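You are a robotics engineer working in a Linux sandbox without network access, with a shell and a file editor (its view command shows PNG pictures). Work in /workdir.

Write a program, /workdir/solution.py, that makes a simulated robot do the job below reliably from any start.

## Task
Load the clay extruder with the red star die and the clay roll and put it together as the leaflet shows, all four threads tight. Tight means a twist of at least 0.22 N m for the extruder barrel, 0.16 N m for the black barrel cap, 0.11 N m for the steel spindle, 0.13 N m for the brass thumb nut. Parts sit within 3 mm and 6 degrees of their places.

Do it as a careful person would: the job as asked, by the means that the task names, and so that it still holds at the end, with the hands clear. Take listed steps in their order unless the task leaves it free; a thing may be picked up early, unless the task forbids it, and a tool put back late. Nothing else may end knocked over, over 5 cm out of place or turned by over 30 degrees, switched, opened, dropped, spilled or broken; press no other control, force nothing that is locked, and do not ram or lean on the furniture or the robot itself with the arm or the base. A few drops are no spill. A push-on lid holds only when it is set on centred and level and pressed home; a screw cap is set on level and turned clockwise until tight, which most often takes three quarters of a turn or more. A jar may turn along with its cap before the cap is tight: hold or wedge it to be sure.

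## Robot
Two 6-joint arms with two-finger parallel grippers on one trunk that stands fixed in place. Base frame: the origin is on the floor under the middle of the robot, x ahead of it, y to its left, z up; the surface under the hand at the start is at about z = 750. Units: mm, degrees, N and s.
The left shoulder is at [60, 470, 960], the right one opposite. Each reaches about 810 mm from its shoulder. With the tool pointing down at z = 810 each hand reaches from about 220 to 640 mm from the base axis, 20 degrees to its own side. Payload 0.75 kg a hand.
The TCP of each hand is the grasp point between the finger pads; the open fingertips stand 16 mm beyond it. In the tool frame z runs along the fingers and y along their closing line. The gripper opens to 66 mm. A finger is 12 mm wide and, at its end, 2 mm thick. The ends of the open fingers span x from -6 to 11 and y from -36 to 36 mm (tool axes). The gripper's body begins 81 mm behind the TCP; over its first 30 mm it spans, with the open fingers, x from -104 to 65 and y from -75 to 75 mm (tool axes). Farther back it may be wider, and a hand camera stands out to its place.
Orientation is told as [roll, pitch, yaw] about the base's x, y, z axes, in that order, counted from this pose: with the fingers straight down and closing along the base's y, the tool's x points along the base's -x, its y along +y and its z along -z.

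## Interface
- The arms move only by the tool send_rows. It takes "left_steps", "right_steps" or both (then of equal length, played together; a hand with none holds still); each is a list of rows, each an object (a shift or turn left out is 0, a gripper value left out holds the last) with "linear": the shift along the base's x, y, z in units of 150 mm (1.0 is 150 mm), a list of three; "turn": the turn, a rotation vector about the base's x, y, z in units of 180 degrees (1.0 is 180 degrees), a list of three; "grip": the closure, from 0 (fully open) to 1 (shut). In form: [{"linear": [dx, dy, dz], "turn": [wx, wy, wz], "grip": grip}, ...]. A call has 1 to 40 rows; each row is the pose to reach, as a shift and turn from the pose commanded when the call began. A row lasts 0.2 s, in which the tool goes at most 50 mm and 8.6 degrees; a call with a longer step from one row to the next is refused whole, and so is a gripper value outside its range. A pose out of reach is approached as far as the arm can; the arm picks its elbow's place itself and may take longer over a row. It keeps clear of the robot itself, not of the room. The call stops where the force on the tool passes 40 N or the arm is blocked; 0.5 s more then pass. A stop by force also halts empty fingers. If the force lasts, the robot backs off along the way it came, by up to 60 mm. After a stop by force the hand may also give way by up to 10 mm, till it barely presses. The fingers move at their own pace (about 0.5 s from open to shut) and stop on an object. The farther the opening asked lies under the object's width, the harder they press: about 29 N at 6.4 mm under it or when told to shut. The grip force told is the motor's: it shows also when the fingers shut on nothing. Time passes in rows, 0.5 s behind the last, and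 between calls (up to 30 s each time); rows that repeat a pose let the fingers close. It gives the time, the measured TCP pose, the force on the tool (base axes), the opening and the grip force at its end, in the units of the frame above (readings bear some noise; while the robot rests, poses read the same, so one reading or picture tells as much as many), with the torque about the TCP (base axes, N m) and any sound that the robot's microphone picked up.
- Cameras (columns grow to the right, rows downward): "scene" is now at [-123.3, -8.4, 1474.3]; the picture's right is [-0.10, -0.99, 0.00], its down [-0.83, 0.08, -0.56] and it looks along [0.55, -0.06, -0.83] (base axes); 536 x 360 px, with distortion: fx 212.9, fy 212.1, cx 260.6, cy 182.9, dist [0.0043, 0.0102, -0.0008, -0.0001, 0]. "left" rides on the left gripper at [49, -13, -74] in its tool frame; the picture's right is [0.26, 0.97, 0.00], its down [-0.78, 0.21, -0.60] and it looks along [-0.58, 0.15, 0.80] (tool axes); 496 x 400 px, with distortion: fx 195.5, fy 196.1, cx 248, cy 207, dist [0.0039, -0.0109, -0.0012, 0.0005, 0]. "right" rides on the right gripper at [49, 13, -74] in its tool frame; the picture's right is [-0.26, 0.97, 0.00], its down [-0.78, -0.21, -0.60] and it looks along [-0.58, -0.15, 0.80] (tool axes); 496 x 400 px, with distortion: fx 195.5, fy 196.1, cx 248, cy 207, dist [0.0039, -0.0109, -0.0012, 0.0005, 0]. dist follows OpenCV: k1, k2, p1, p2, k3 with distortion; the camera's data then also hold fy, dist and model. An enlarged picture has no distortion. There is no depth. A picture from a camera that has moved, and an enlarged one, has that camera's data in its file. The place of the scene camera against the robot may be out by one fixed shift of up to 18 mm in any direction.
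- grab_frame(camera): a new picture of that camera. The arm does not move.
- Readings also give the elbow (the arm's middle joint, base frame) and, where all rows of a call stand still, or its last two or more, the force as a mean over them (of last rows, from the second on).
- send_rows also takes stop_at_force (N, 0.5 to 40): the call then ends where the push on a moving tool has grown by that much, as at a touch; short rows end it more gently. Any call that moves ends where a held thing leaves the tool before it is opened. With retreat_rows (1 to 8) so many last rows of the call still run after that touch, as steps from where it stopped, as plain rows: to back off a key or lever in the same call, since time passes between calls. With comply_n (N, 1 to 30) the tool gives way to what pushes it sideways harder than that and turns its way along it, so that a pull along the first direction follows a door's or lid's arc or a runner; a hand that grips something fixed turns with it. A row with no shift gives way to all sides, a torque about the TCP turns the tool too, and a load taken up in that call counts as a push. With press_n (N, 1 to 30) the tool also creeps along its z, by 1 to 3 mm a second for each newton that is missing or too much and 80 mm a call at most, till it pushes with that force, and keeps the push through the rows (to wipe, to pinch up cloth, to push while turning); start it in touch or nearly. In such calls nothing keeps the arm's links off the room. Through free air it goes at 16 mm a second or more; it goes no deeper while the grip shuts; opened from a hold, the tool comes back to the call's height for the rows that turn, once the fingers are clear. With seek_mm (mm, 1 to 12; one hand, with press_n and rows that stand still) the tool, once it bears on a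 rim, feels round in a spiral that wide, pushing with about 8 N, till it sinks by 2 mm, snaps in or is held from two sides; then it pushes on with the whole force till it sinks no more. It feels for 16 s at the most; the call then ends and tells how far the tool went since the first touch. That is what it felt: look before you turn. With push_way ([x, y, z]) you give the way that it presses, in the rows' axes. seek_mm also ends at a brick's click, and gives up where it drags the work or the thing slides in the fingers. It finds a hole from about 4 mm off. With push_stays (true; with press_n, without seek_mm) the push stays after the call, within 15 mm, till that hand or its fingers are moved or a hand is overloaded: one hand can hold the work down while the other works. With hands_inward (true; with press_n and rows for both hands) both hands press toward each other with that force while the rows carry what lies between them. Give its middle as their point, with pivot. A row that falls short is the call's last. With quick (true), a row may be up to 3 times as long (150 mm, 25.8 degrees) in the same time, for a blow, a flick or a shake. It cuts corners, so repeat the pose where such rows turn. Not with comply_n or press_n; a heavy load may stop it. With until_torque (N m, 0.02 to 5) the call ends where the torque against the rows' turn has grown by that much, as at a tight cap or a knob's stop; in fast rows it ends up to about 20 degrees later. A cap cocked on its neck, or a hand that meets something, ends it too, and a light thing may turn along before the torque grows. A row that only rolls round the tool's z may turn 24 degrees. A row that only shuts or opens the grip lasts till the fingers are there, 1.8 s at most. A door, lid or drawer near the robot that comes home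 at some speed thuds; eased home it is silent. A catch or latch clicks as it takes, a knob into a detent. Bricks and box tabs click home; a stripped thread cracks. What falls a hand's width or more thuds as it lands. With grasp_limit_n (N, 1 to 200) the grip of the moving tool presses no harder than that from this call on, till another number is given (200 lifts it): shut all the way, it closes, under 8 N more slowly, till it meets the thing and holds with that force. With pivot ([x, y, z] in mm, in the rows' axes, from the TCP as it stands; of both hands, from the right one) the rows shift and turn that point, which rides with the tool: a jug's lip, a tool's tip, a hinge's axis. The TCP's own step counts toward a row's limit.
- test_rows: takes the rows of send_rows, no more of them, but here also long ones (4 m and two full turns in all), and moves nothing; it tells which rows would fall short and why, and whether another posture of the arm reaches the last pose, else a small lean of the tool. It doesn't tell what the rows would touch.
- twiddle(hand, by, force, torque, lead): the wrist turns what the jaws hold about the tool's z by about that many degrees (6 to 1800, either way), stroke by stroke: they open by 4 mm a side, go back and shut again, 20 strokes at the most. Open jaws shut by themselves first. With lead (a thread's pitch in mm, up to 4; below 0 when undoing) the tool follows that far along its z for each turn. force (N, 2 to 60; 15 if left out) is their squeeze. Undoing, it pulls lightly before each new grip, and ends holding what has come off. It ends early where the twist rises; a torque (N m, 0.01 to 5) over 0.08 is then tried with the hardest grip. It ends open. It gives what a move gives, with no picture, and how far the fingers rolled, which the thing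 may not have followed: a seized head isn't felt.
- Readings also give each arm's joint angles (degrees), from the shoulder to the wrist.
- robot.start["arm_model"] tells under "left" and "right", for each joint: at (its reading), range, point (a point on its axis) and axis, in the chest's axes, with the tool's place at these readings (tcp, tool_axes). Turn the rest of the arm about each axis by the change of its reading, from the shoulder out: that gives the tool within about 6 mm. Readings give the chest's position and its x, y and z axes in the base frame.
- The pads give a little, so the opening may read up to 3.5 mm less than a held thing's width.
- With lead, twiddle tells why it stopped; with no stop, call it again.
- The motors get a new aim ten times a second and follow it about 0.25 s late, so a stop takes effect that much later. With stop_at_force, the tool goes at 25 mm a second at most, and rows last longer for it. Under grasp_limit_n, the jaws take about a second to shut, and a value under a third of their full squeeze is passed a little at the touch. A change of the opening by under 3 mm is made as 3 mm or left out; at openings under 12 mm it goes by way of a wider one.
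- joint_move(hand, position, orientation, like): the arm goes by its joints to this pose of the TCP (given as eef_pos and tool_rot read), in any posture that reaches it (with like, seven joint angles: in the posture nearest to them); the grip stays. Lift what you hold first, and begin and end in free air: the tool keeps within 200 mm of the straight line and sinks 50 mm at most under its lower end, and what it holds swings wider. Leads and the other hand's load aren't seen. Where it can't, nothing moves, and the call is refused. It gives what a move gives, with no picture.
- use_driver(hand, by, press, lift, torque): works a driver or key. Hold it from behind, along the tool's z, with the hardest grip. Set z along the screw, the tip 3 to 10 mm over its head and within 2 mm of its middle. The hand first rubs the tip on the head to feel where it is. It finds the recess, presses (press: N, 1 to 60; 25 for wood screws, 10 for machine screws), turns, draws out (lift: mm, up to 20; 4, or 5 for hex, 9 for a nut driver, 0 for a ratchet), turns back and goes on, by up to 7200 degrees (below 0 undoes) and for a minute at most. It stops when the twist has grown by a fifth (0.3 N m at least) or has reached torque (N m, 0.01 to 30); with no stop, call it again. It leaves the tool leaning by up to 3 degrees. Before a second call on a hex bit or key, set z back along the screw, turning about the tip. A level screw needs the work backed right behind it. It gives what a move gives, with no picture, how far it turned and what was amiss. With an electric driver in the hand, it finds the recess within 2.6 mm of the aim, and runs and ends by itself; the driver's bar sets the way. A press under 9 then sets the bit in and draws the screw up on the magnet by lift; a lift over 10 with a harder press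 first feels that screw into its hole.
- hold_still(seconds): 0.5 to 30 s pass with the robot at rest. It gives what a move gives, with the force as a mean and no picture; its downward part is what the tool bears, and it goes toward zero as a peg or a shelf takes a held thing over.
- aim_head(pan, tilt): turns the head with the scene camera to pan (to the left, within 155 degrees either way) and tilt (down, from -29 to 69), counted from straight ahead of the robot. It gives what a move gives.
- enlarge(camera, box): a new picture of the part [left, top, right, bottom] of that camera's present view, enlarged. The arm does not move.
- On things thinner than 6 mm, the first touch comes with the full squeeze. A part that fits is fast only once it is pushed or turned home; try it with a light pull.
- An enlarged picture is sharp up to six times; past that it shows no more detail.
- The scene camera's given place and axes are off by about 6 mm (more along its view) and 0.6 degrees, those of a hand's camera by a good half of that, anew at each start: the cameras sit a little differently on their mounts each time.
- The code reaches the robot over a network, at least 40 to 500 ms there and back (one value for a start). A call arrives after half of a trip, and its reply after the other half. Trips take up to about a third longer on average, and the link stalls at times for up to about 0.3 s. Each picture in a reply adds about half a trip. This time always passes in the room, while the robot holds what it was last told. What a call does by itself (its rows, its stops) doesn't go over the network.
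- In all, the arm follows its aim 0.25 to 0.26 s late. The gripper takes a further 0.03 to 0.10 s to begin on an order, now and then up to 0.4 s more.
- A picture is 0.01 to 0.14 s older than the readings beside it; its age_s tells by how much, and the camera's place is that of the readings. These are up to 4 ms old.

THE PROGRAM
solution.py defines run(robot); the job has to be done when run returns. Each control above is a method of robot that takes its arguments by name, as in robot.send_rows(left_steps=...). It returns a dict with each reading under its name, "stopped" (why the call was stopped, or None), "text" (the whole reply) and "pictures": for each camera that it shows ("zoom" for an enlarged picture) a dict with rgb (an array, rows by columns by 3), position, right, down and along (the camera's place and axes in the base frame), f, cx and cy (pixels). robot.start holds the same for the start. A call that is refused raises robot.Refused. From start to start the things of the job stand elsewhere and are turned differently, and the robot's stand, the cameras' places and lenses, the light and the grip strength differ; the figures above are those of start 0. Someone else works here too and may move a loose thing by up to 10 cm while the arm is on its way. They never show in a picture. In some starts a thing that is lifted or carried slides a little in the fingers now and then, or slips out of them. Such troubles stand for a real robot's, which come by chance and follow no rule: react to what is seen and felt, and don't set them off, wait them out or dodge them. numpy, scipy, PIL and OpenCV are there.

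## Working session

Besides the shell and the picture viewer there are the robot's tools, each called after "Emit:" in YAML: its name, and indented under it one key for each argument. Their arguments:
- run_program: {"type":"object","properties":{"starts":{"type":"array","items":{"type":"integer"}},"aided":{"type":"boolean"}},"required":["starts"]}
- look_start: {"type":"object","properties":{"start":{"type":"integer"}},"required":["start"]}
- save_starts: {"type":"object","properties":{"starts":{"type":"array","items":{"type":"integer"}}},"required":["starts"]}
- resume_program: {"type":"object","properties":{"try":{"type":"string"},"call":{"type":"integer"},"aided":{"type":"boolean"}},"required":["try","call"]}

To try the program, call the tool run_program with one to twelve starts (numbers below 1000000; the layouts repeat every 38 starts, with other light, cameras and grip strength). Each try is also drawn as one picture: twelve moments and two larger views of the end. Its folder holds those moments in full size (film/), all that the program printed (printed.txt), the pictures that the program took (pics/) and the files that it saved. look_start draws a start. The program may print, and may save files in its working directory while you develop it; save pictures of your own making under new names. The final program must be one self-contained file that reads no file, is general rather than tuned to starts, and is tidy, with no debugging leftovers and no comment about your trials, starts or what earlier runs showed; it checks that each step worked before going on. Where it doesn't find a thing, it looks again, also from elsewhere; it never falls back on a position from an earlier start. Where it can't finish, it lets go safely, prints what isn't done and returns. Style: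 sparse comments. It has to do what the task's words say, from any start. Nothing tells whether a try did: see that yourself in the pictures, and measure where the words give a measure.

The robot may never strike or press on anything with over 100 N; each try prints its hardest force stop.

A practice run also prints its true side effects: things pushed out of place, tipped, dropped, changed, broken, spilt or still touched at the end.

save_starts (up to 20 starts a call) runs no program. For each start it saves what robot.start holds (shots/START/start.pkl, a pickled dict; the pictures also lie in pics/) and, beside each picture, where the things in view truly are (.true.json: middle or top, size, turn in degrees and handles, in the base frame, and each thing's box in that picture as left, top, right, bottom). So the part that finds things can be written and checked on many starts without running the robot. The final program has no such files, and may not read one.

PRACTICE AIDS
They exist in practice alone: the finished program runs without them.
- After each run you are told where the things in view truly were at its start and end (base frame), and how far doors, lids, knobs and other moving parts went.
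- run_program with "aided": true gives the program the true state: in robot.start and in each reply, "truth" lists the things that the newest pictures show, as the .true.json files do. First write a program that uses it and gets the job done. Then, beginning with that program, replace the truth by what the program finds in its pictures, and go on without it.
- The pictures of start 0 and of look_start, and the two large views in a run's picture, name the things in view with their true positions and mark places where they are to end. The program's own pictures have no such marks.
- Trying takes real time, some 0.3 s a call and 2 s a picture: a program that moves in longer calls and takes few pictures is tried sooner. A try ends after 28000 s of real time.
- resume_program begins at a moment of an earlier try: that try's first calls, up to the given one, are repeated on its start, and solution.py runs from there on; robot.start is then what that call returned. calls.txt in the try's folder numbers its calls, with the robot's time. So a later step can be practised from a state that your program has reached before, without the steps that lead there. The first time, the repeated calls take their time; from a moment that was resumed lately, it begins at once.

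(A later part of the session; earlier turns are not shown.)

View /tmp/m1.png

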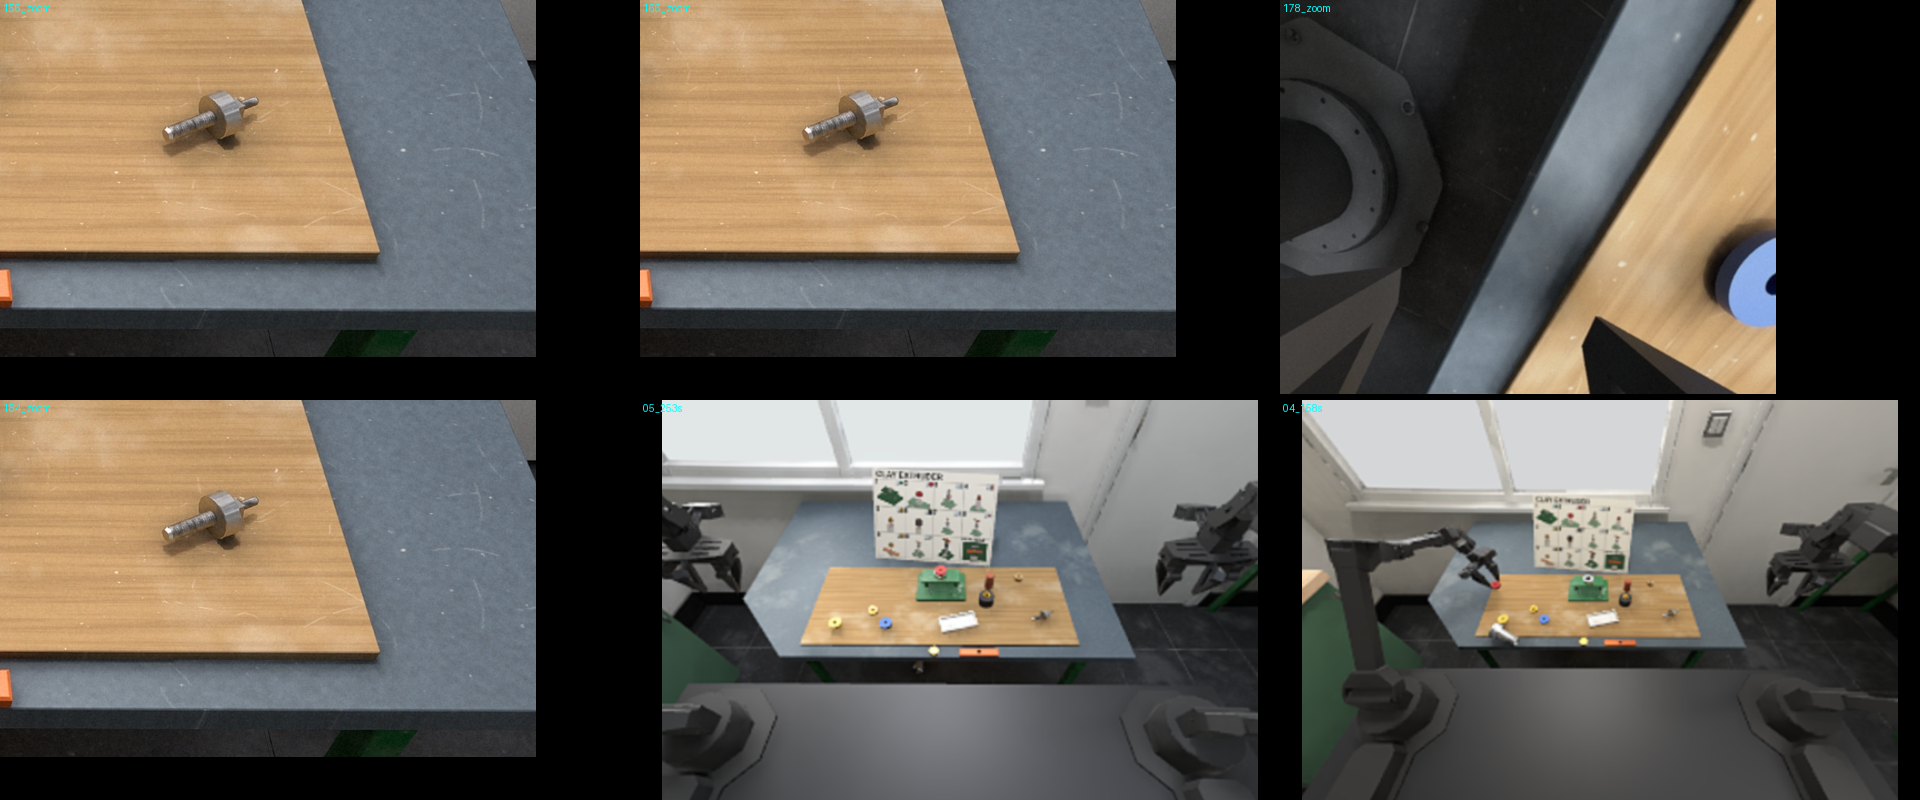

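```bash
cd /workdir/dev; cat src/30_shapes.py src/40_parts.py
```

```text
# ---------------------------------------------------------------- shapes and their edges in pictures

def circle(radius, z, count=None, x=0.0):
    """An edge as rows of a point and the step to the next one."""
    count = count or int(np.clip(radius * 2.4, 16, 48))
    a = np.linspace(0, 2 * np.pi, count, endpoint=False)
    cos, sin, step = np.cos(a), np.sin(a), 2 * np.pi * radius / count
    return np.c_[x + radius * cos, radius * sin, np.full(count, z), -step * sin, step * cos, np.zeros(count)]


def segment(a, b, step=3.0):
    a, b = np.array(a, float), np.array(b, float)
    count = int(np.clip(norm(b - a) / step, 4, 20))
    return np.c_[a + np.outer((np.arange(count) + 0.5) / count, b - a), np.tile((b - a) / count, (count, 1))]


def rectangle(x0, x1, y0, y1, z):
    corners = [(x0, y0, z), (x1, y0, z), (x1, y1, z), (x0, y1, z)]
    return np.concatenate([segment(corners[k - 1], corners[k]) for k in range(4)])


class Solid:
    """A union of convex pieces, each given by its corner points."""

    def __init__(self, pieces):
        self.pieces = [np.array(piece, float) for piece in pieces]
        planes = [np.unique(ConvexHull(piece).equations.round(5), axis=0) for piece in self.pieces]
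        self.starts = np.cumsum([0] + [len(p) for p in planes[:-1]])
        self.planes = np.concatenate(planes)
        self.corners = np.concatenate(self.pieces)
        self.middle = (self.corners.min(0) + self.corners.max(0)) / 2
        self.radius = norm(self.corners - self.middle).max()

    def gap(self, points):
        """A lower bound of each point's distance; negative inside."""
        heights = points @ self.planes[:, :3].T + self.planes[:, 3]
        return np.maximum.reduceat(heights, self.starts, axis=-1).min(-1)

    def hides(self, points, eye, grow=-0.15):
        near, far = (p @ self.planes[:, :3].T + self.planes[:, 3] - grow for p in (points, eye))
        cut = near / np.where(near == far, 1e-9, near - far)
        enter = np.maximum.reduceat(np.where(near > 0, np.where(far > 0, 2, cut), 0), self.starts, axis=-1)
        leave = np.minimum.reduceat(np.where(far > 0, cut, 1), self.starts, axis=-1)
        return (enter < leave).any(-1)


def drum_corners(radius, low, high, x=0.0):
    return np.r_[circle(radius, low, 20, x), circle(radius, high, 20, x)][:, :3]


def block_corners(*limits):
    return np.array(list(itertools.product(limits[:2], limits[2:4], limits[4:])), float)


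class Shape(Solid):
    """Drums (radius, low, high, x) and blocks (x0, x1, y0, y1, z0, z1), with further edges drawn on them."""

    def __init__(self, drums=(), blocks=(), marks=(), rounding=0.0, rims=True):
        self.drums = [tuple(drum) + (0.0,) * (4 - len(drum)) for drum in drums]
        super().__init__([drum_corners(*drum) for drum in self.drums] + [block_corners(*b) for b in blocks])
        lines = [(edges, 0 * UP, 0 * UP) for edges in marks]
        for radius, low, high, x in self.drums if rims else ():
            for z, face in ((low, -UP), (high, UP)):
                lines.append((circle(radius, z, x=x), circle(radius, 0)[:, :3] / radius, face))
        for limits in np.reshape(blocks, (-1, 3, 2)) if rims else ():
            for axis, i, j in itertools.product(range(3), (0, 1), (0, 1)):
                along, one, other = np.roll(np.eye(3), -axis, 0)
                corner = one * limits[:, i] + other * limits[:, j]
                ends = [corner + along * limits[:, k] for k in (0, 1)]
                lines.append((segment(*ends), one * (2 * i - 1), other * (2 * j - 1)))
        self.edges = np.concatenate([edges for edges, _, _ in lines])
        self.faces = np.concatenate([np.stack(np.broadcast_arrays(edges[:, :3], a, b)[1:], 1) for edges, a, b in lines])
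        beyond = self.edges[:, None, :3] + 0.5 * self.faces - 0.4 * self.faces[:, ::-1]
        self.faces *= rounding * (self.gap(beyond) > 0).all(1)[:, None, None]
        self.skin = self.spread_points(0.8)

    def spread_points(self, inset, step=4.0):
        """Points just under the surface."""
        low, high = self.corners.min(0), self.corners.max(0)
        step = max(step, self.radius / 11)
        axes = [np.linspace(a + inset, b - inset, int((b - a) / step) + 2) for a, b in zip(low, high)]
        points = np.stack(np.meshgrid(*axes), -1).reshape(-1, 3)
        gap = self.gap(points)
        return points[(gap < -inset / 2) & (gap > -step)]

    def outline(self, eye):
        """The edge points that can be seen from there, with their directions."""
        facing = np.einsum("nij,nj->ni", self.faces, eye - self.edges[:, :3])
        shares = unit(np.where((facing > 0).all(1, keepdims=True), 1.0, np.abs(facing[:, ::-1])))
        edges, insets = [self.edges], [np.einsum("ni,nij->nj", shares - 1, self.faces)]
        for radius, low, high, x in self.drums:
            d = eye[:2] - [x, 0]
            if norm(d) > radius + 1:
                for a in np.arctan2(d[1], d[0]) + np.array([-1, 1]) * np.arccos(radius / norm(d)):
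                    foot = [x + radius * np.cos(a), radius * np.sin(a)]
                    edges.append(segment(foot + [low], foot + [high]))
                    insets.append(0 * edges[-1][:, :3])
        edges, insets = np.concatenate(edges), np.concatenate(insets)
        return np.c_[edges[:, :3] + insets, edges[:, 3:]][~self.hides(edges[:, :3], eye)]


def detail(whole, shape):
    """A piece of a larger solid, to be fitted by itself."""
    shape.hides = whole.hides
    return shape


def tapered_square(*levels):
    """Corners and edges of a post with these (half width, height)."""
    rings = [[(x * half, y * half, z) for x, y in ((1, 1), (-1, 1), (-1, -1), (1, -1))] for half, z in levels]
    edges = [segment(ring[k - 1], ring[k], 1.2) for ring in rings for k in range(4)]
    edges += [segment(a, b, 1.0) for low, high in zip(rings, rings[1:]) for a, b in zip(low, high)]
    return np.reshape(rings, (-1, 3)), edges


def in_sight(view, points, screens):
    """Which points are in the picture and not behind one of the screens, each a solid and its pose."""
    free = (view.margin(view.project(points)) > 3) & ((points - view.eye) @ view.pose[:3, 2] > 5)
    for solid, T in screens:
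        if free.any():
            back = inv(T)
            free[free] = ~solid.hides(carry(back, points[free]), carry(back, view.eye), grow=0.8)
    return free


def drawn(shape, T, view, screens=()):
    """Visible edge points in the shape's frame, their pixels, the normals there and their shares of the whole."""
    edges = shape.outline(carry(inv(T), view.eye))
    edges = edges[in_sight(view, carry(T, edges[:, :3]), screens)]
    uv = view.project(carry(T, edges[:, :3]))
    along = view.project(carry(T, edges[:, :3] + 0.02 * edges[:, 3:])) - uv
    return edges[:, :3], uv, unit(along)[:, ::-1] * [1, -1], norm(along) / max(norm(along).sum(), 1e-9)


def pixels_per_mm(view, points):
    return view.focal[0] / np.maximum((points - view.eye) @ view.pose[:3, 2], 10)


def shading(view):
    """Brightness and colour channels in which a step of 1 is a clear edge."""
    if not hasattr(view, "shading"):
        log = np.log(cv2.GaussianBlur(view.rgb.astype(np.float32), (0, 0), 0.7) + 25)
        view.shading = np.dstack([5 * log.mean(2), 9 * (log[..., 0] - log[..., 1]), 7 * (log[..., 1] - log[..., 2])])
    return view.shading


def nearest_edges(view, uv, normals, reach, length):
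    """Offset along each normal to the likeliest edge, and that edge's strength between 0 and 1."""
    offsets = np.arange(-np.ceil(reach) - 5, np.ceil(reach) + 5.1, 0.5)
    line = uv[:, None] + normals[:, None] * offsets[:, None]
    aside = length * normals[:, None, ::-1] * [1, -1]
    halves = [sum(view.sample(line + k * way * aside, shading(view)) for k in (0.35, 1)) / 2 for way in (1, -1)]
    sharp, soft = (gaussian_filter1d(halves, s, axis=2, order=1, mode="nearest") for s in (1.4, 7.0))
    step = 9 * np.sqrt(np.maximum((sharp - 0.7 * soft).prod(0).sum(-1), 0))
    middle, before, after = step[:, 1:-1], step[:, :-2], step[:, 2:]
    strength = middle / (middle + 0.5) * ((middle >= before) & (middle >= after)) * (np.abs(offsets[1:-1]) <= reach)
    best = (strength * np.exp(-0.7 * (offsets[1:-1] / reach) ** 2)).argmax(1)
    b, m, a, s = (v[np.arange(len(uv)), best] for v in (before, middle, after, strength))
    return offsets[1:-1][best] + 0.25 * np.clip((b - a) / np.minimum(b - 2 * m + a, -1e-6), -1, 1), s


def fit_shape(shape, T, view, screens, spread, reaches, axes=np.eye(3)):
    """Fits a pose to edges; spread holds the prior's turns and shifts along the axes.

    Gives the share of the visible edges that the picture bears out, also in the worst direction, and the pose."""
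    prior, basis = T, np.kron(np.eye(2), axes)
    H = basis / np.square(spread) @ basis.T
    for reach in reaches:
        points, uv, normals, shares = drawn(shape, T, view, screens)
        if len(points) < 8:
            return 0.0, T
        scales = pixels_per_mm(view, carry(T, points))
        scale = min(np.median(scales), 6.0)
        zoom, pixels = np.maximum(scales / scale, 0.8), max(reach * scale, 1.5)
        offset, strength = nearest_edges(view, uv, normals * zoom[:, None], pixels, np.clip(scale, 1.2, 4))
        target, noise = np.sum(uv * normals, 1) + offset * zoom, pixels * zoom / 3
        for _ in range(4):
            centre, world = carry(T, shape.middle), carry(T, points)
            uv = view.project(world)
            slope = np.stack([np.sum((view.project(world + 0.1 * d) - uv) * normals, 1) for d in np.eye(3)], 1) * 10
            J, r = np.c_[np.cross(world - centre, slope) * np.pi / 180, slope], target - np.sum(uv * normals, 1)
            weighted = J * (strength / (1 + (r / noise) ** 2) ** 2 / (2 * noise) ** 2)[:, None]
            back = np.r_[turn_between(T, prior), carry(prior, shape.middle) - centre]
            x = np.linalg.solve(H + weighted.T @ J, H @ back + weighted.T @ r)
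            T = nudged(T, x[3:], x[:3], centre)
    hits = np.clip(2.6 * strength - 0.35, 0, 1) * (np.abs(r) < 2.6 * noise)
    borne, every, few = (normals.T * hits * shares) @ normals, (normals.T * shares) @ normals, np.eye(2) / len(hits)
    worst = np.linalg.eigvals(np.linalg.solve(every + few, borne + hits @ shares * few)).real.min()
    return (hits @ shares + worst) / 2, T


def pooled(field, stride, pad):
    size = (stride + 1) | 1
    field = cv2.GaussianBlur(cv2.dilate(field, np.ones((size, size), np.uint8)), (0, 0), 0.4 * stride)
    return np.pad(field[::stride, ::stride], pad)


def edge_fields(view):
    """Edge strength in eight directions."""
    if not hasattr(view, "fields"):
        sharp = 0.6 * (shading(view) - 0.7 * cv2.GaussianBlur(shading(view), (0, 0), 3.5))
        gx, gy = cv2.Sobel(sharp, -1, 1, 0), cv2.Sobel(sharp, -1, 0, 1)
        xx, xy, yy = ((a * b).sum(2) for a, b in ((gx, gx), (gx, gy), (gy, gy)))
        step, angle = np.sqrt(xx + yy), np.arctan2(2 * xy, xx - yy)
        strength = step ** 2 / (step ** 2 + 0.16) * (step > 0.75 * cv2.dilate(step, np.ones((5, 5), np.uint8)))
        view.fields = [(strength * np.maximum(np.cos(angle - k * np.pi / 4), 0) ** 3).astype(np.float32)
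                       for k in range(8)]
    return view.fields


def search(shape, poses, view, screens, span, step, paint=None, across=UP):
    """Slides each pose's outline over the picture. Gives (score, pose moved square to `across`), best first."""
    scale = pixels_per_mm(view, carry(poses[0], shape.middle))
    stride = max(int(round(step * scale)), 1)
    cells = int(span * scale / stride) + 1
    fields = [pooled(field, stride, cells + 1) for field in edge_fields(view)]
    fields = [field - 0.7 * cv2.blur(field, (13, 13)) for field in fields]
    if paint is not None:
        fields.append(np.pad(cv2.blur(paint, (stride, stride))[::stride, ::stride], cells + 1))
    windows = np.lib.stride_tricks.sliding_window_view(np.array(fields), (2 * cells + 1,) * 2, axis=(1, 2))

    def around(layers, uv):
        column, row = np.round(uv / stride).astype(int).T + 1
        return windows[layers, row, column]

    found = []
    for T in poses:
        _, uv, normals, shares = drawn(shape, T, view, screens)
        if len(uv) < 12:
            continue
        ways = np.round(np.arctan2(normals[:, 1], normals[:, 0]) * 8 / np.pi).astype(int) % 8
        score = np.tensordot(shares, around(ways, uv), 1)
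        if paint is not None:
            skin = carry(T, shape.skin[::len(shape.skin) // 90 + 1])
            score = score + 0.4 * around(8, np.clip(view.project(skin), 0, view.size - 1)).mean(0)
        moved = (np.array(np.unravel_index(score.argmax(), score.shape))[::-1] - cells) * stride
        middle = carry(T, shape.middle)
        ray = view.ray(view.project(middle) + moved)
        found.append((score.max(), pose(view.eye + ray * ((middle - view.eye) @ across) / (ray @ across) - middle) @ T))
    return sorted(found, key=lambda pair: -pair[0])


class Look:
    """A picture and the solids that hide things in it. Poses are sought square to `across`, fitted along `axes`."""

    def __init__(self, view, screens, across=UP, axes=np.eye(3)):
        self.view, self.screens, self.across, self.axes = view, screens, across, axes

    def fit(self, shape, T, spread, reaches=(2.5, 1.5, 0.8, 0.45)):
        return fit_shape(shape, T, self.view, self.screens, spread, reaches, self.axes)

    def find(self, shape, guesses, span, spread):
        """(support, pose) of the best fit within span of a guess; the first guess is favoured."""
        found = [T for some in (guesses[:1], guesses[1:]) if some for _, T in search(
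            shape, some, self.view, self.screens, span, 0.6, across=self.across)[:min(4 + len(some) // 8, 16)]]
        fits = [self.fit(shape, T, spread) for T in found + guesses[:1]]
        counts = [len(drawn(shape, T, self.view, self.screens)[0]) for _, T in fits]
        fits = [(support * min(count / 30, 1) ** 0.5, T) for (support, T), count in zip(fits, counts)]

        def merit(fit):
            moved = norm(carry(fit[1], shape.middle) - carry(guesses[0], shape.middle))
            return fit[0] - min(0.008 * (moved + norm(turn_between(guesses[0], fit[1]))), 0.1)

        return max(fits, key=merit)


# ---------------------------------------------------------------- the parts, each with z up as assembled

class Grip:
    """The fingers close along the part's y, on its point (x, 0, height), and their tips reach beyond that point."""

    def __init__(self, width, height, reach, pitch, x=0.0, cost=0.0, frame=np.eye(4), play=16):
        self.width, self.pitch, self.cost = width, pitch, cost
        self.opening = min(Arm.OPEN, width + play)
        self.kind = None
        self.tool = (frame @ shift(x, 0, height) @ spin(1, pitch) @ TOOL_DOWN
                     @ shift(-2.5 * abs(np.sin(np.radians(pitch))), 0, reach - FINGER_TIP))

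    def measured(self, tool, place):
        """This grip as it has come out."""
        grip = copy.copy(self)
        grip.tool = inv(place) @ tool
        return grip

    def slip(self, other):
        """How far the part moves from this grip to the other."""
        corners = self.kind.shape.corners
        return norm(carry(self.tool @ inv(other.tool), corners) - corners).max()

    def fits(self, width):
        return abs(width - self.width + 1.2) < 2.8


class Kind:
    """A part. Rests are the tilts at which it lies, shaky ones those at which it may land after a fall.

    Spare grips serve only to move it to a handier spot."""

    def __init__(self, name, shape, colour, rests, grips=(), spare=(), period=0, squeeze=200.0, shaky=()):
        self.name, self.shape, self.colour = name, shape, colour
        self.grips, self.spare = [*grips, *spare], spare
        self.period, self.squeeze = period, squeeze
        self.rests = [self.resting(tilt) for tilt in (*rests, *shaky)]
        self.firm_rests = self.rests[:len(rests)]
        self.turns = spin(2, np.arange(0, 360, period or 15))
        for grip in self.grips:
            grip.kind = self

    def lyings(self, spot, rests):
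        """Poses with the middle at that spot, turned every way."""
        turns = [spin(2, yaw) @ rest for rest in rests for yaw in (
            [0] if self.upright(rest) else np.arange(0, self.period or 360, 6))]
        return [pose(spot - carry(T, self.shape.middle)) @ T for T in turns]

    def distance(self, A, B):
        return norm(carry(A, self.shape.middle) - carry(B, self.shape.middle))

    def upright(self, T):
        """Whether this is a round thing that stands on an end."""
        return abs(T[2, 2]) > 0.99 and not self.period

    def resting(self, tilt):
        T = spin(1, tilt) @ pose(-self.shape.middle)
        return shift(z=-carry(T, self.shape.corners)[:, 2].min()) @ T


def grips(width, height, reach, pitches, cost=0.0, x=0.0, best=0):
    """A fan of grips; leaning ones sit higher, so that the fingertips stay level."""
    return [Grip(width, height + 3 * abs(np.sin(np.radians(2 * pitch))), reach, pitch, x,
                 cost + abs(abs(pitch) - best) / 30) for pitch in pitches]


def from_below(width, height):
    """Grips on a part that is upside down; the leaning ones can lay it on its side."""
    return [Grip(width, height, 5, pitch, cost=3) for pitch in (132, -141, 180)]


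FINGER_TIP = 16.0
FROM_ABOVE = (0, -15, 15, -28, 28, -40, -52)
LEANING = (-28, -40, -52)
ACROSS = (-90, 90, -75, 75, -60, 60, -105, 105, -120, 120)
SLANTING = (-45, 45, -135, 135)

STAND = Kind("stand", Shape(
    [(20, 62, 74), (7, 12, 52, 49), (7, 12, 52, -49)],
    [(-79.6, 79.6, -60, 60, 0, 12), (-59.7, 59.7, -28, 28, 52, 62), (28, 34, -40.5, 40.5, 12, 17),
     (-34, -28, -40.5, 40.5, 12, 17), (-34, 34, 40.5, 46, 12, 19.5)],
    [circle(11.7, 74), circle(10.2, 72.5)], 2), "green", [0], period=360)
DIE = Kind("red star die", Shape([(18.6, 8, 18), (9.6, 0, 8)]), "red", [0, 180, 90, 42],
           grips(37, 14, 5, FROM_ABOVE), grips(37, 13, 7, ACROSS, 2, best=90) + from_below(37, 10))
BARREL = Kind("barrel", Shape([(26, 0, 26), (18, 26, 92)], marks=[circle(20.9, 0), circle(14.7, 92)]), "grey",
              [97, 0, 180], grips(36, 50, 10, ACROSS, best=80) + grips(36, 72, 10, ACROSS, 0.7, best=80)
              + grips(36, 78, 10, FROM_ABOVE, 0.5) + grips(36, 66, 5, SLANTING + (-90, 90), 3, best=90))
CLAY = Kind("clay roll", Shape([(13.9, 2, 54), (12, 0, 56)], marks=[circle(12, 0), circle(12, 56)], rims=False),
            "clay", [0, 90], grips(28, 48, 6, FROM_ABOVE) + grips(28, 38, 8, ACROSS, 1, best=75), squeeze=4.0)
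PISTON = Kind("piston", Shape([(14.5, 0, 12), (7, 12, 24)]), "brass", [0, 90, 112, 180],
              grips(14, 19, 5, (0, -15, 15, 28)) + grips(14, 19.5, 5, LEANING, x=2.5),
              grips(29, 7, 7, ACROSS, 2, best=90) + grips(29, 5, 7, LEANING, 2, best=90) + from_below(29, 5))
CAP = Kind("barrel cap", Shape([(23.9, 0, 33), (10.9, 33, 40)], [], [circle(6.8, 40), circle(18.8, 0)], 0.8), "black",
           [0, 90, 180], grips(48, 22, 9, FROM_ABOVE) + grips(48, 18, 10, ACROSS, 2, best=90), from_below(48, 18))
SPINDLE = Kind("spindle", Shape([(4.5, 0, 37), (14.9, 37, 49), (5.6, 49, 59), (2.9, 59, 72)]), "grey", [90, -90],
               grips(30, 43, 8, ACROSS + SLANTING, best=75),
               grips(30, 43, 8, (-38, 38, -142, 142), 2, best=75)
               + grips(9, 27, 6, (-90, 90, -65, 65, -115, 115), 7, best=90)
               + [Grip(12, 12, 3, 0, cost=2, frame=shift(z=43) @ spin(0, side), play=30) for side in (-90, 90)],
               shaky=(117.5, 74.5))
HANDLE = Kind("handle bar", Shape([], [(-55, 55, -11, 11, 0, 12.3)], [rectangle(-5.4, 5.4, -5.4, 5.4, 12.3)], 1.2),
              "orange", [0], [grip for pitches, cost, x in (
                  ((0, -15, 15, 28, 34), 0, 0), ((-28,), 1, 0), ((28, 34), 1.5, -18), ((34,), 3, -32), ((-40,), 4, -18),
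                  ((-40, -52), 6, -32), ((-52,), 9, -42)) for grip in grips(22, 7, 5, pitches, cost, x)], period=180)
NUT = Kind("thumb nut", Shape([(13.2, 0, 13)], marks=[circle(3.3, 13), circle(4.5, 0)]), "brass", [0, 90, 180],
           grips(27, 7.5, 5, FROM_ABOVE), grips(27, 6.5, 7, ACROSS, 2, best=90) + from_below(27, 4))
SLIDE = Kind("catch slide", Shape([], [(-55.2, 55.2, -27, 27, 0, 16.3)], [rectangle(-51.2, 51.2, -23, 23, 16)], 2.4),
             "white", [0], [grip for pitches, cost in (((-28, -40), 0), ((-46,), 1), ((-52,), 4))
                            for grip in grips(54, 10.5, 5, pitches, cost, -46)],
             grips(54, 9, 5, FROM_ABOVE), period=180)
BLUE_DIE = Kind("blue die", DIE.shape, "blue", [0])
YELLOW_DIE = Kind("yellow die", DIE.shape, "yellow", [0])
BLADES = grips(0, 0, 0, FROM_ABOVE)
BRIDGE = Solid([STAND.shape.pieces[k] for k in (0, 1, 2, 4)])
SQUARE_CORNERS, SQUARE_EDGES = tapered_square((4.9, 49), (4.9, 58), (3.1, 60.6))
SQUARE = detail(Solid([SQUARE_CORNERS, drum_corners(2.9, 59, 72)]),
                Shape([], [(-5, 5, -5, 5, 49, 61)], SQUARE_EDGES, rims=False))
LOOKALIKES = {PISTON: NUT, NUT: PISTON}
LOOSE = (SLIDE, HANDLE, BLUE_DIE, YELLOW_DIE, DIE, CLAY, CAP, BARREL, NUT, PISTON, SPINDLE)
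```

```bash
cd /workdir/dev; cat src/50_room.py src/60_survey.py
```

```text
# ---------------------------------------------------------------- what is in the way

def loft(near, far):
    """Corners between two rectangles, each (x0, x1, y0, y1, z)."""
    return np.array([[(x, y, r[4]) for x in r[:2] for y in r[2:4]] for r in (near, far)], float).reshape(8, 3)


def lattice(corners, step):
    """Points over the faces of a loft."""
    box = corners.reshape(2, 2, 2, 3)
    counts = [int(norm(np.diff(box, axis=k)).max() / step) + 2 for k in range(3)]
    t = np.stack(np.meshgrid(*(np.linspace(0, 1, n) for n in counts)), -1).reshape(-1, 3)
    t = t[((t == 0) | (t == 1)).any(1)]
    a, b, c = (np.c_[1 - t[:, k], t[:, k]] for k in range(3))
    return np.einsum("ni,nj,nk,ijkd->nd", a, b, c, box)


FINGER_CUTS = (-3.5, 8.5, 0, 2, 16), (-11, 19, 1.5, 13, -30), (-13, 27, 4, 24, -42), (-19, 40, 7, 25, -81)
FINGER_LOFTS = [loft(near, far) for near, far in zip(FINGER_CUTS, FINGER_CUTS[1:])]
BODY_LOFTS = [loft((-30, 35, -75, 75, -81), (-30, 35, -75, 75, -125)),
              loft((-106, -30, -32, 32, -81), (-114, -30, -34, 34, -155)),
              loft((35, 66, -35, 35, -66), (35, 70, -35, 35, -115)),
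              loft((-40, 40, -42, 42, -125), (-35, 35, -35, 35, -235))]
FINGERS = [Solid([corners * [1, side, 1] for corners in FINGER_LOFTS]) for side in (1, -1)]
BODY = Solid(BODY_LOFTS)
FINGER_POINTS = np.concatenate([lattice(corners, step) for corners, step in zip(FINGER_LOFTS, (9, 20, 22))])
BODY_POINTS = np.concatenate([lattice(corners, 30) for corners in BODY_LOFTS])
FOREARM_SOLID = Solid([block_corners(-32, 32, -32, 32, -30, FOREARM)])
PLATFORM = Solid([block_corners(-360, 126, -700, 700, -360, -123)])
BOARD_SOCKET = Solid([drum_corners(13, 0, 16)])
LEAFLET_FOOT = Shape([], [(0, 2, -210, 210, 0, 45)],
                     [segment((0, y, 0), end) for y in (-210, 210) for end in ((0, 0, 0), (0, y, 70))], rims=False)
LEAFLET = Solid([loft((-12, 200, -218, 218, 0), (118, 200, -218, 218, 272))])


def finger_screens(tool, width):
    return [(finger, tool @ shift(y=side * width / 2)) for finger, side in zip(FINGERS, (1, -1))]


def hand_points(width):
    """Points over the gripper in the tool frame, and the room that each needs."""
    finger = FINGER_POINTS + [0, width / 2, 0]
    points = np.r_[finger, finger * [1, -1, 1], BODY_POINTS]
    return points, np.minimum(0.08 * (FINGER_TIP - points[:, 2]), 10)


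class Room:
    """The furniture and the places of the things."""

    def __init__(self, frame, arms):
        self.frame, self.arms = frame, arms
        self.ground = [(Solid([block_corners(-200, 900, -900, 900, -90, TABLE_Z - BOARD_Z)]), frame),
                       (Solid([block_corners(-160, 160, -400, 400, -20, 0)]), frame)]
        self.fixed = [(BOARD_SOCKET, frame @ shift(100, -260))]
        self.places = {}

    def terraces(self):
        """The raised flats on which things can lie, each the pose of its top and its half sizes."""
        stand = [(self.places[STAND] @ shift(z=12), (77, 57))] if STAND in self.places else []
        return [(self.frame, BOARD_HALF)] + stand

    def clearance(self, shape, T, moves=np.zeros((1, 3))):
        """How high a thing hovers after each of the moves."""
        points = carry(T, np.r_[shape.edges[::2, :3], shape.corners]) + moves[:, None]
        floor = np.full(points.shape[:2], TABLE_Z)
        for top, half in self.terraces():
            floor[(np.abs(carry(inv(top), points)[..., :2]) < half).all(-1)] = top[2, 3]
        return (points[..., 2] - floor).min(1)

    def edge_near(self, point, within):
        """A pose on the nearest edge of a terrace with its x toward the drop, if an edge is that near."""
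        nearest = (within, None)
        for top, half in self.terraces():
            local = carry(inv(top), point)[:2]
            beyond = np.abs(local) - half
            outward = np.sign(local) * np.eye(2)[beyond.argmax()]
            edge = top @ shift(*(local - beyond.max() * outward)) @ spin(2, heading(outward))
            nearest = min(nearest, (abs(beyond.max()), edge), key=first)
        return nearest[1]

    def tipped(self, poses, spot, within, tilts):
        """These poses tipped over an edge near the spot."""
        edge = self.edge_near(spot, within)
        return [] if edge is None else [nudged(T, turn=edge[:3, 1] * tilt, about=spot) for T in poses for tilt in tilts]

    def things(self, but=()):
        return [(kind.shape, T) for kind, T in self.places.items() if kind not in but]

    def obstacles(self, arm, but=(), parked=False):
        left, right = (carry(each.base(), shoulder(each.side)) for each in self.arms)
        platform = pose((left + right) / 2, (0, 0, heading(left - right) - 90))
        solids = self.ground + self.fixed + self.things(but) + [(PLATFORM, platform)]
        for other in self.arms:
            if other is not arm and not parked:
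                solids += finger_screens(other.tool, other.width) + [(BODY, other.tool)]
                solids.append((FOREARM_SOLID, other.base() @ links(other.side, other.joints)[1]))
        return solids

    @staticmethod
    def gaps(points, needs, solids, most=30.0):
        """The least room to spare for each set of points."""
        spare = np.full(points.shape[:-1], most)
        for solid, T in solids:
            local = carry(inv(T), points)
            near = ((local > solid.corners.min(0) - most) & (local < solid.corners.max(0) + most)).all(-1)
            if near.any():
                spare[near] = np.minimum(spare[near], solid.gap(local[near]))
        return (spare - needs).min(-1)

    def arm_gaps(self, arm, q, width, solids, load=None):
        _, elbow, wrist, tool = (arm.base() @ T for T in links(arm.side, np.atleast_2d(q)))
        points, needs = hand_points(width)
        if load is not None:
            points, needs = np.r_[points, load], np.r_[needs, np.zeros(len(load))]
        points = np.einsum("nij,pj->npi", tool[:, :3, :3], points) + tool[:, None, :3, 3]
        forearm = np.stack([wrist[:, :3, 3] * (1 - t) + elbow[:, :3, 3] * t for t in (0.2, 0.4, 0.6)], 1)
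        return np.minimum(self.gaps(points, needs, solids), self.gaps(forearm, 30.0, solids, 60.0))

    def passable(self, arm, a, b, ends, margin):
        """Whether the arm can swing from a to b; it may pass closer to things near the ends of its whole way."""
        q = np.r_[ends, np.linspace(a, b, int(np.max(np.abs(b - a) / [1.5, 1.5, 1.5, 4, 4, 7])) + 2)]
        gaps, where = self.arm_gaps(arm, q, arm.width, self.obstacles(arm), arm.load()), forward(arm.side, q)[:, :3, 3]
        wanted = np.minimum(*(gaps[k] - 1.5 + margin / 140 * norm(where - where[k]) for k in (0, 1)))
        return (gaps >= np.minimum(wanted, margin)).all()

    def route(self, arm, goal):
        """Postures by which the arm gets there without touching anything."""
        ends = np.array([arm.joints, goal])
        if self.passable(arm, *ends, ends, 14):
            return [goal]
        stops = np.array([q for end in (*ends, ends.mean(0)) for q in self.postures_above(arm, end)])
        wrists_kept = [np.c_[stops[:, :3], np.tile(end[3:], (len(stops), 1))] for end in ends]
        stops = np.concatenate([stops, arm.trail[-6:], *wrists_kept])
        stops = np.r_[ends, np.unique(stops[within_limits(stops) & (np.abs(stops[:, 4]) > 5)], axis=0)]
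        gaps = self.arm_gaps(arm, stops, arm.width, self.obstacles(arm), arm.load())
        for margin in (14, 6):
            free = stops[gaps >= min(gaps[:2].min(), margin)]
            way = shortest_way(np.abs(free[:, None] - free) @ [3, 3, 3, 1, 1, 0.5] + 40,
                               lambda a, b: self.passable(arm, free[a], free[b], ends, margin))
            if way:
                return free[way]
        raise Trouble(f"no free way for the {arm.name} arm")

    @staticmethod
    def postures_above(arm, q):
        tool = arm.tool_at(q)
        back = unit((shoulder(arm.side) - tool[:3, 3]) * [1, 1, 0])
        for lift in (8, 18, 32):
            yield q - [0, lift, 0, 0, 0, 0]
        for up, away, aside in ((50, 0, 0), (50, 60, 0), (120, 30, 0), (130, 130, 0), (230, 80, 0),
                                (40, 40, 80), (40, 40, -80)):
            yield arm.posture_near(nudged(tool, up * UP + away * back + aside * np.cross(UP, back)), q)
        yield np.r_[q[0], arm.home[1:]]


def shortest_way(lengths, passable):
    """The nodes that lead from node 0 to node 1; an edge is tested only when it is needed."""
    checked = set()
    for _ in range(500):
        distances, nexts = dijkstra(lengths, indices=1, return_predecessors=True)
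        if np.isinf(distances[0]):
            break
        way = [0]
        while way[-1] != 1:
            way.append(nexts[way[-1]])
        for a, b in zip(way, way[1:]):
            if (a, b) not in checked and not passable(a, b):
                lengths[a, b] = lengths[b, a] = np.inf
                break
            checked.add((a, b))
        else:
            return way[1:]
    return None


def within_limits(q, margin=3.0):
    with np.errstate(invalid="ignore"):
        return ((q > JOINT_LOW + margin) & (q < JOINT_HIGH - margin)).all(-1)


# ---------------------------------------------------------------- finding the things with the scene camera

def paints(rgb, wood):
    """Where each colour is, judged against the board's wood. Glare pulls every colour toward white."""
    light, red, yellow = (a - b for a, b in zip(tones(cv2.GaussianBlur(rgb, (0, 0), 0.7)), tones(wood)))
    tint, burnt = red - 0.68 * yellow, rgb.min(2) > 205
    neutral = (yellow < -0.12) & (red > -0.26) & (red < 0.05) | burnt
    brass = (yellow > 0.18) & (red < 0.6 * yellow) | (tint < -0.09) & (red > -0.33) & (light > 0.1)
    dark = (light < -0.45) & (yellow < -0.05) & (red > -0.27) & (red < 0.05)
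    masks = {"green": (tint < -0.11) & (red + 0.3 * yellow < -0.35),
             "red": (tint > 0.14) & (yellow < -0.21) & (yellow > -0.5),
             "clay": (tint > 0.12) & (yellow > -0.24) & (yellow < 0.6 * red - 0.11),
             "orange": (red > 0.12) & (red > 0.6 * yellow) & (yellow > 0.6 * red - 0.13),
             "brass": brass + 0.5 * burnt * ~brass,
             "yellow": brass | (red < -0.09) & (red > -0.36) & (yellow > -0.14) & (light > -0.5),
             "black": dark | neutral & (light < -0.27) & (red > -0.23),
             "white": neutral & (light > -0.05),
             "pale": (yellow < -0.09) & (red > -0.33) & (light > -0.8),
             "paper": (yellow < -0.08) & (red > -0.24) & (light > -0.4),
             "grey": neutral & (light > -1.1),
             "blue": yellow < -0.6}
    return {name: (mask * (rgb.max(2) > 0)).astype(np.float32) for name, mask in masks.items()}


def footprint(view, solid, T, grow=0):
    mask = np.zeros(view.size[::-1], np.uint8)
    for piece in solid.pieces:
        uv = np.clip(view.project(carry(T, piece)), -9999, 9999)
        cv2.fillConvexPoly(mask, cv2.convexHull(uv.round().astype(np.int32)), 1)
    return cv2.dilate(mask, np.ones((2 * grow + 1,) * 2, np.uint8)) > 0


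def faces_back(view, screens, stand):
    """Whether the dark face of the stop is at the wrong end of the rails, or is missing at the right one."""
    evidence = 0.0
    for sign, T in ((1, stand), (-1, stand @ spin(2, 180))):
        eye = carry(inv(T), view.eye) - (0, 43, 12)
        bands = [carry(T @ pose((0, 43.2 + 2.7 * np.sign(eye[1]), z), (90, 0, 0)), plane_grid((22, 1.5), 1.0, 0.0))
                 for z in (8.5, 15.5)]
        free = in_sight(view, np.reshape(bands, (-1, 3)), screens + [(BRIDGE, T)])
        if abs(eye[1]) > 0.3 * norm(eye) and free.mean() > 0.7:
            floor, face = (np.median(tones(view.sample(view.project(band)))[0]) for band in bands)
            evidence += sign * (floor - face - 0.35)
    note("stop", evidence)
    return evidence < -0.05


def top_view(tiles, frame, low=(-260, -680), high=(400, 680)):
    """The tiles joined into one view straight down, at a pixel a millimetre on the board."""
    eye, axes = carry(inv(frame), tiles[0].eye), frame[:3, :3].T
    view = View({"rgb": np.zeros((high[0] - low[0], high[1] - low[1], 3), np.uint8), "f": eye[2],
                 "cx": high[1] - eye[1], "cy": high[0] - eye[0], "position": tiles[0].eye,
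                 "right": -axes[1], "down": -axes[0], "along": -axes[2]})
    y, x = np.meshgrid(high[1] - np.arange(view.size[0]), high[0] - np.arange(view.size[1]))
    grid, best = carry(frame, np.stack([x, y, 0 * x], -1)), np.zeros(x.shape)
    for tile in tiles:
        uv = tile.project(grid)
        better = tile.margin(uv) > best
        view.rgb[better], best[better] = tile.sample(uv)[better], tile.margin(uv)[better]
    return view


class Survey:
    """Finds things by colour and outline in one view."""

    def __init__(self, room, view, wood):
        self.room, self.view = room, view
        self.paints = paints(view.rgb, wood)
        self.screens, self.scores = [], {}
        v, u = np.indices(view.size[::-1])
        rays = np.dstack([(np.dstack([u, v]) - view.centre) / view.focal, np.ones(u.shape)]) @ view.pose[:3, :3].T
        ground = view.eye + rays * (TABLE_Z - view.eye[2]) / np.minimum(rays[..., 2:], -0.01)
        ahead, aside, _ = np.moveaxis(carry(inv(room.frame), ground), -1, 0)
        known = erode(view.rgb.max(2) > 0, 13)
        view.fields = [field * known for field in edge_fields(view)]
        self.open = known & (ahead > -200) & (ahead < 390) & (np.abs(aside) < np.minimum(650, 630 + ahead))
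        self.behind_board = ahead > BOARD_HALF[0] + 20
        for solid, T in room.fixed:
            self.explain(solid, T)

    def explain(self, solid, T):
        self.screens.append((solid, T))
        self.open &= ~footprint(self.view, solid, T, 3)
        covered = footprint(self.view, solid, T, 1)
        for paint in self.paints.values():
            paint[covered] = 0

    def find_leaflet(self):
        lean, view = spin(1, 26), copy.copy(self.view)
        view.fields = [field * self.behind_board for field in view.fields]
        poses = [self.room.frame @ pose((225, 0, TABLE_Z - BOARD_Z), (0, 0, yaw)) @ lean for yaw in range(-14, 15)]
        found = search(LEAFLET_FOOT, poses, view, (), 90, 2, self.paints["paper"])
        place = found[0][1] @ inv(lean)
        self.room.fixed.append((LEAFLET, place))
        self.explain(LEAFLET, place)

    def grounded(self, shape, T):
        """Slides the pose along the line of sight till it rests."""
        ray = carry(T, shape.middle) - self.view.eye
        moves = np.outer(np.arange(-40, 80, 0.5), ray / ray[2])
        return pose(moves[(self.room.clearance(shape, T, moves) > -0.3).argmax()]) @ T

    def lowest(self, kind, T):
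        """The pose as it rests; a long flat thing that reaches over an edge lies with its middle lowest."""
        shape, poses = kind.shape, [T]
        if kind.period:
            flat = nudged(T, turn=np.degrees(np.cross(T[:3, 2], UP)), about=carry(T, shape.middle))
            poses += self.room.tipped([flat], carry(T, shape.middle), shape.radius, range(0, 15, 2))
        poses = [self.grounded(shape, T) for T in poses]
        return min(poses, key=lambda G: carry(G, shape.middle)[2] - 1.5 * (G is poses[0]))

    def guesses(self, kind, spot, rests):
        poses, within = kind.lyings(spot, rests), min(kind.shape.radius, 30)
        return poses + self.room.tipped(filter(kind.upright, poses), spot, within, (-10, 15, 30, 45))

    def judge(self, kind, T):
        """Refines a guess; gives how well the picture bears it out, and the pose."""
        shape, loose = kind.shape, kind is not STAND
        tilt = 8 if loose and self.room.edge_near(carry(T, shape.middle), shape.radius / 1.5) is not None else 0.2
        T = self.lowest(kind, T) if loose else shift(z=BOARD_Z - T[2, 3]) @ T
        support, T = fit_shape(shape, T, self.view, self.screens, (tilt, tilt, 6, 5, 5, 0.3), (4, 2.5, 1.6))
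        T = self.lowest(kind, T) if loose else T
        skin = carry(T, shape.skin)
        free = in_sight(self.view, skin, self.screens)
        if free.mean() < 0.25:
            return 0.0, T
        colour = self.view.sample(self.view.project(skin[free])[None], self.paints[kind.colour]).mean()
        body, halo = footprint(self.view, shape, T, 2), footprint(self.view, shape, T, 6)
        spill = self.paints[kind.colour][halo & ~body].mean()
        support *= 1.0 if min(abs(T[2, 2] - rest[2, 2]) for rest in kind.rests) < 0.06 else 0.93
        return support * (0.3 + 0.7 * min(1.3 * colour, 1)) * (1 - spill) * min(free.mean() + 0.4, 1), T

    def spots(self, kind, count):
        """Middles of clusters of edges, those of the right colour first."""
        size = int(1.4 * kind.shape.radius * pixels_per_mm(self.view, self.room.frame[:3, 3])) | 1
        ways = [cv2.blur(field * (field > 0.3) * self.open, (size, size)) for field in edge_fields(self.view)]
        rounded = sum(ways) - np.abs(sum(way * np.exp(0.25j * np.pi * k) for k, way in enumerate(ways))) / 0.8
        paint = self.paints[kind.colour]
        around = np.maximum(cv2.blur(paint, (3 * size, size)), cv2.blur(paint, (size, 3 * size)))
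        paint = np.maximum(cv2.blur(paint * self.open, (size, size)) - around, 0)
        density = cv2.GaussianBlur(np.sqrt(np.maximum(rounded + 0.2 * sum(ways), 0)) * (paint + 0.06), (0, 0), size / 6)
        height = BOARD_Z + carry(kind.rests[0], kind.shape.middle)[2]
        for _ in range(count):
            _, peak, _, uv = cv2.minMaxLoc(density)
            if peak < 0.003:
                break
            cv2.circle(density, uv, size, 0, -1)
            ray = self.view.ray(np.array(uv))
            yield self.view.eye + ray * (height - self.view.eye[2]) / ray[2]

    def find(self, kind, last=None):
        """(score, pose); the place where the thing was last seen has the benefit of the doubt."""
        best = (0.0, None) if last is None else self.judge(kind, last)
        if best[0] > 0.55:
            return best[0] + 0.25, best[1]
        for rests, trust in ((kind.rests[:1], 1.0), (kind.rests[1:], 0.88)):
            for rank, spot in enumerate(self.spots(kind, 12) if rests and best[0] < 0.7 else ()):
                found = search(kind.shape, self.guesses(kind, spot, rests), self.view, (),
                               10 + kind.shape.radius / 3, 2, self.paints[kind.colour])
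                judged = [self.judge(kind, T) for _, T in found[:6 if kind is STAND else 3]]
                best = max([best] + [(trust * score, T) for score, T in judged], key=first)
                if best[0] > (0.85 if rank < 5 else 0.55):
                    break
        return best

    def find_all(self, kinds, least):
        """Places of these things; the clearest are settled first, so that no spot is taken twice."""
        places = {}
        for wanted in (0.65, least):
            found = {kind: self.find(kind, self.room.places.get(kind)) for kind in kinds if kind not in places}
            while found and max(map(first, found.values())) > wanted:
                kind = max(found, key=lambda kind: found[kind][0])
                note("survey", kind, *found[kind])
                self.scores[kind], places[kind] = found.pop(kind)
                self.explain(kind.shape, places[kind])
                covered = footprint(self.view, kind.shape, places[kind])
                for other, (_, T) in list(found.items()):
                    if T is not None and (covered & footprint(self.view, other.shape, T)).any():
                        found[other] = self.find(other, T)
        return places
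```

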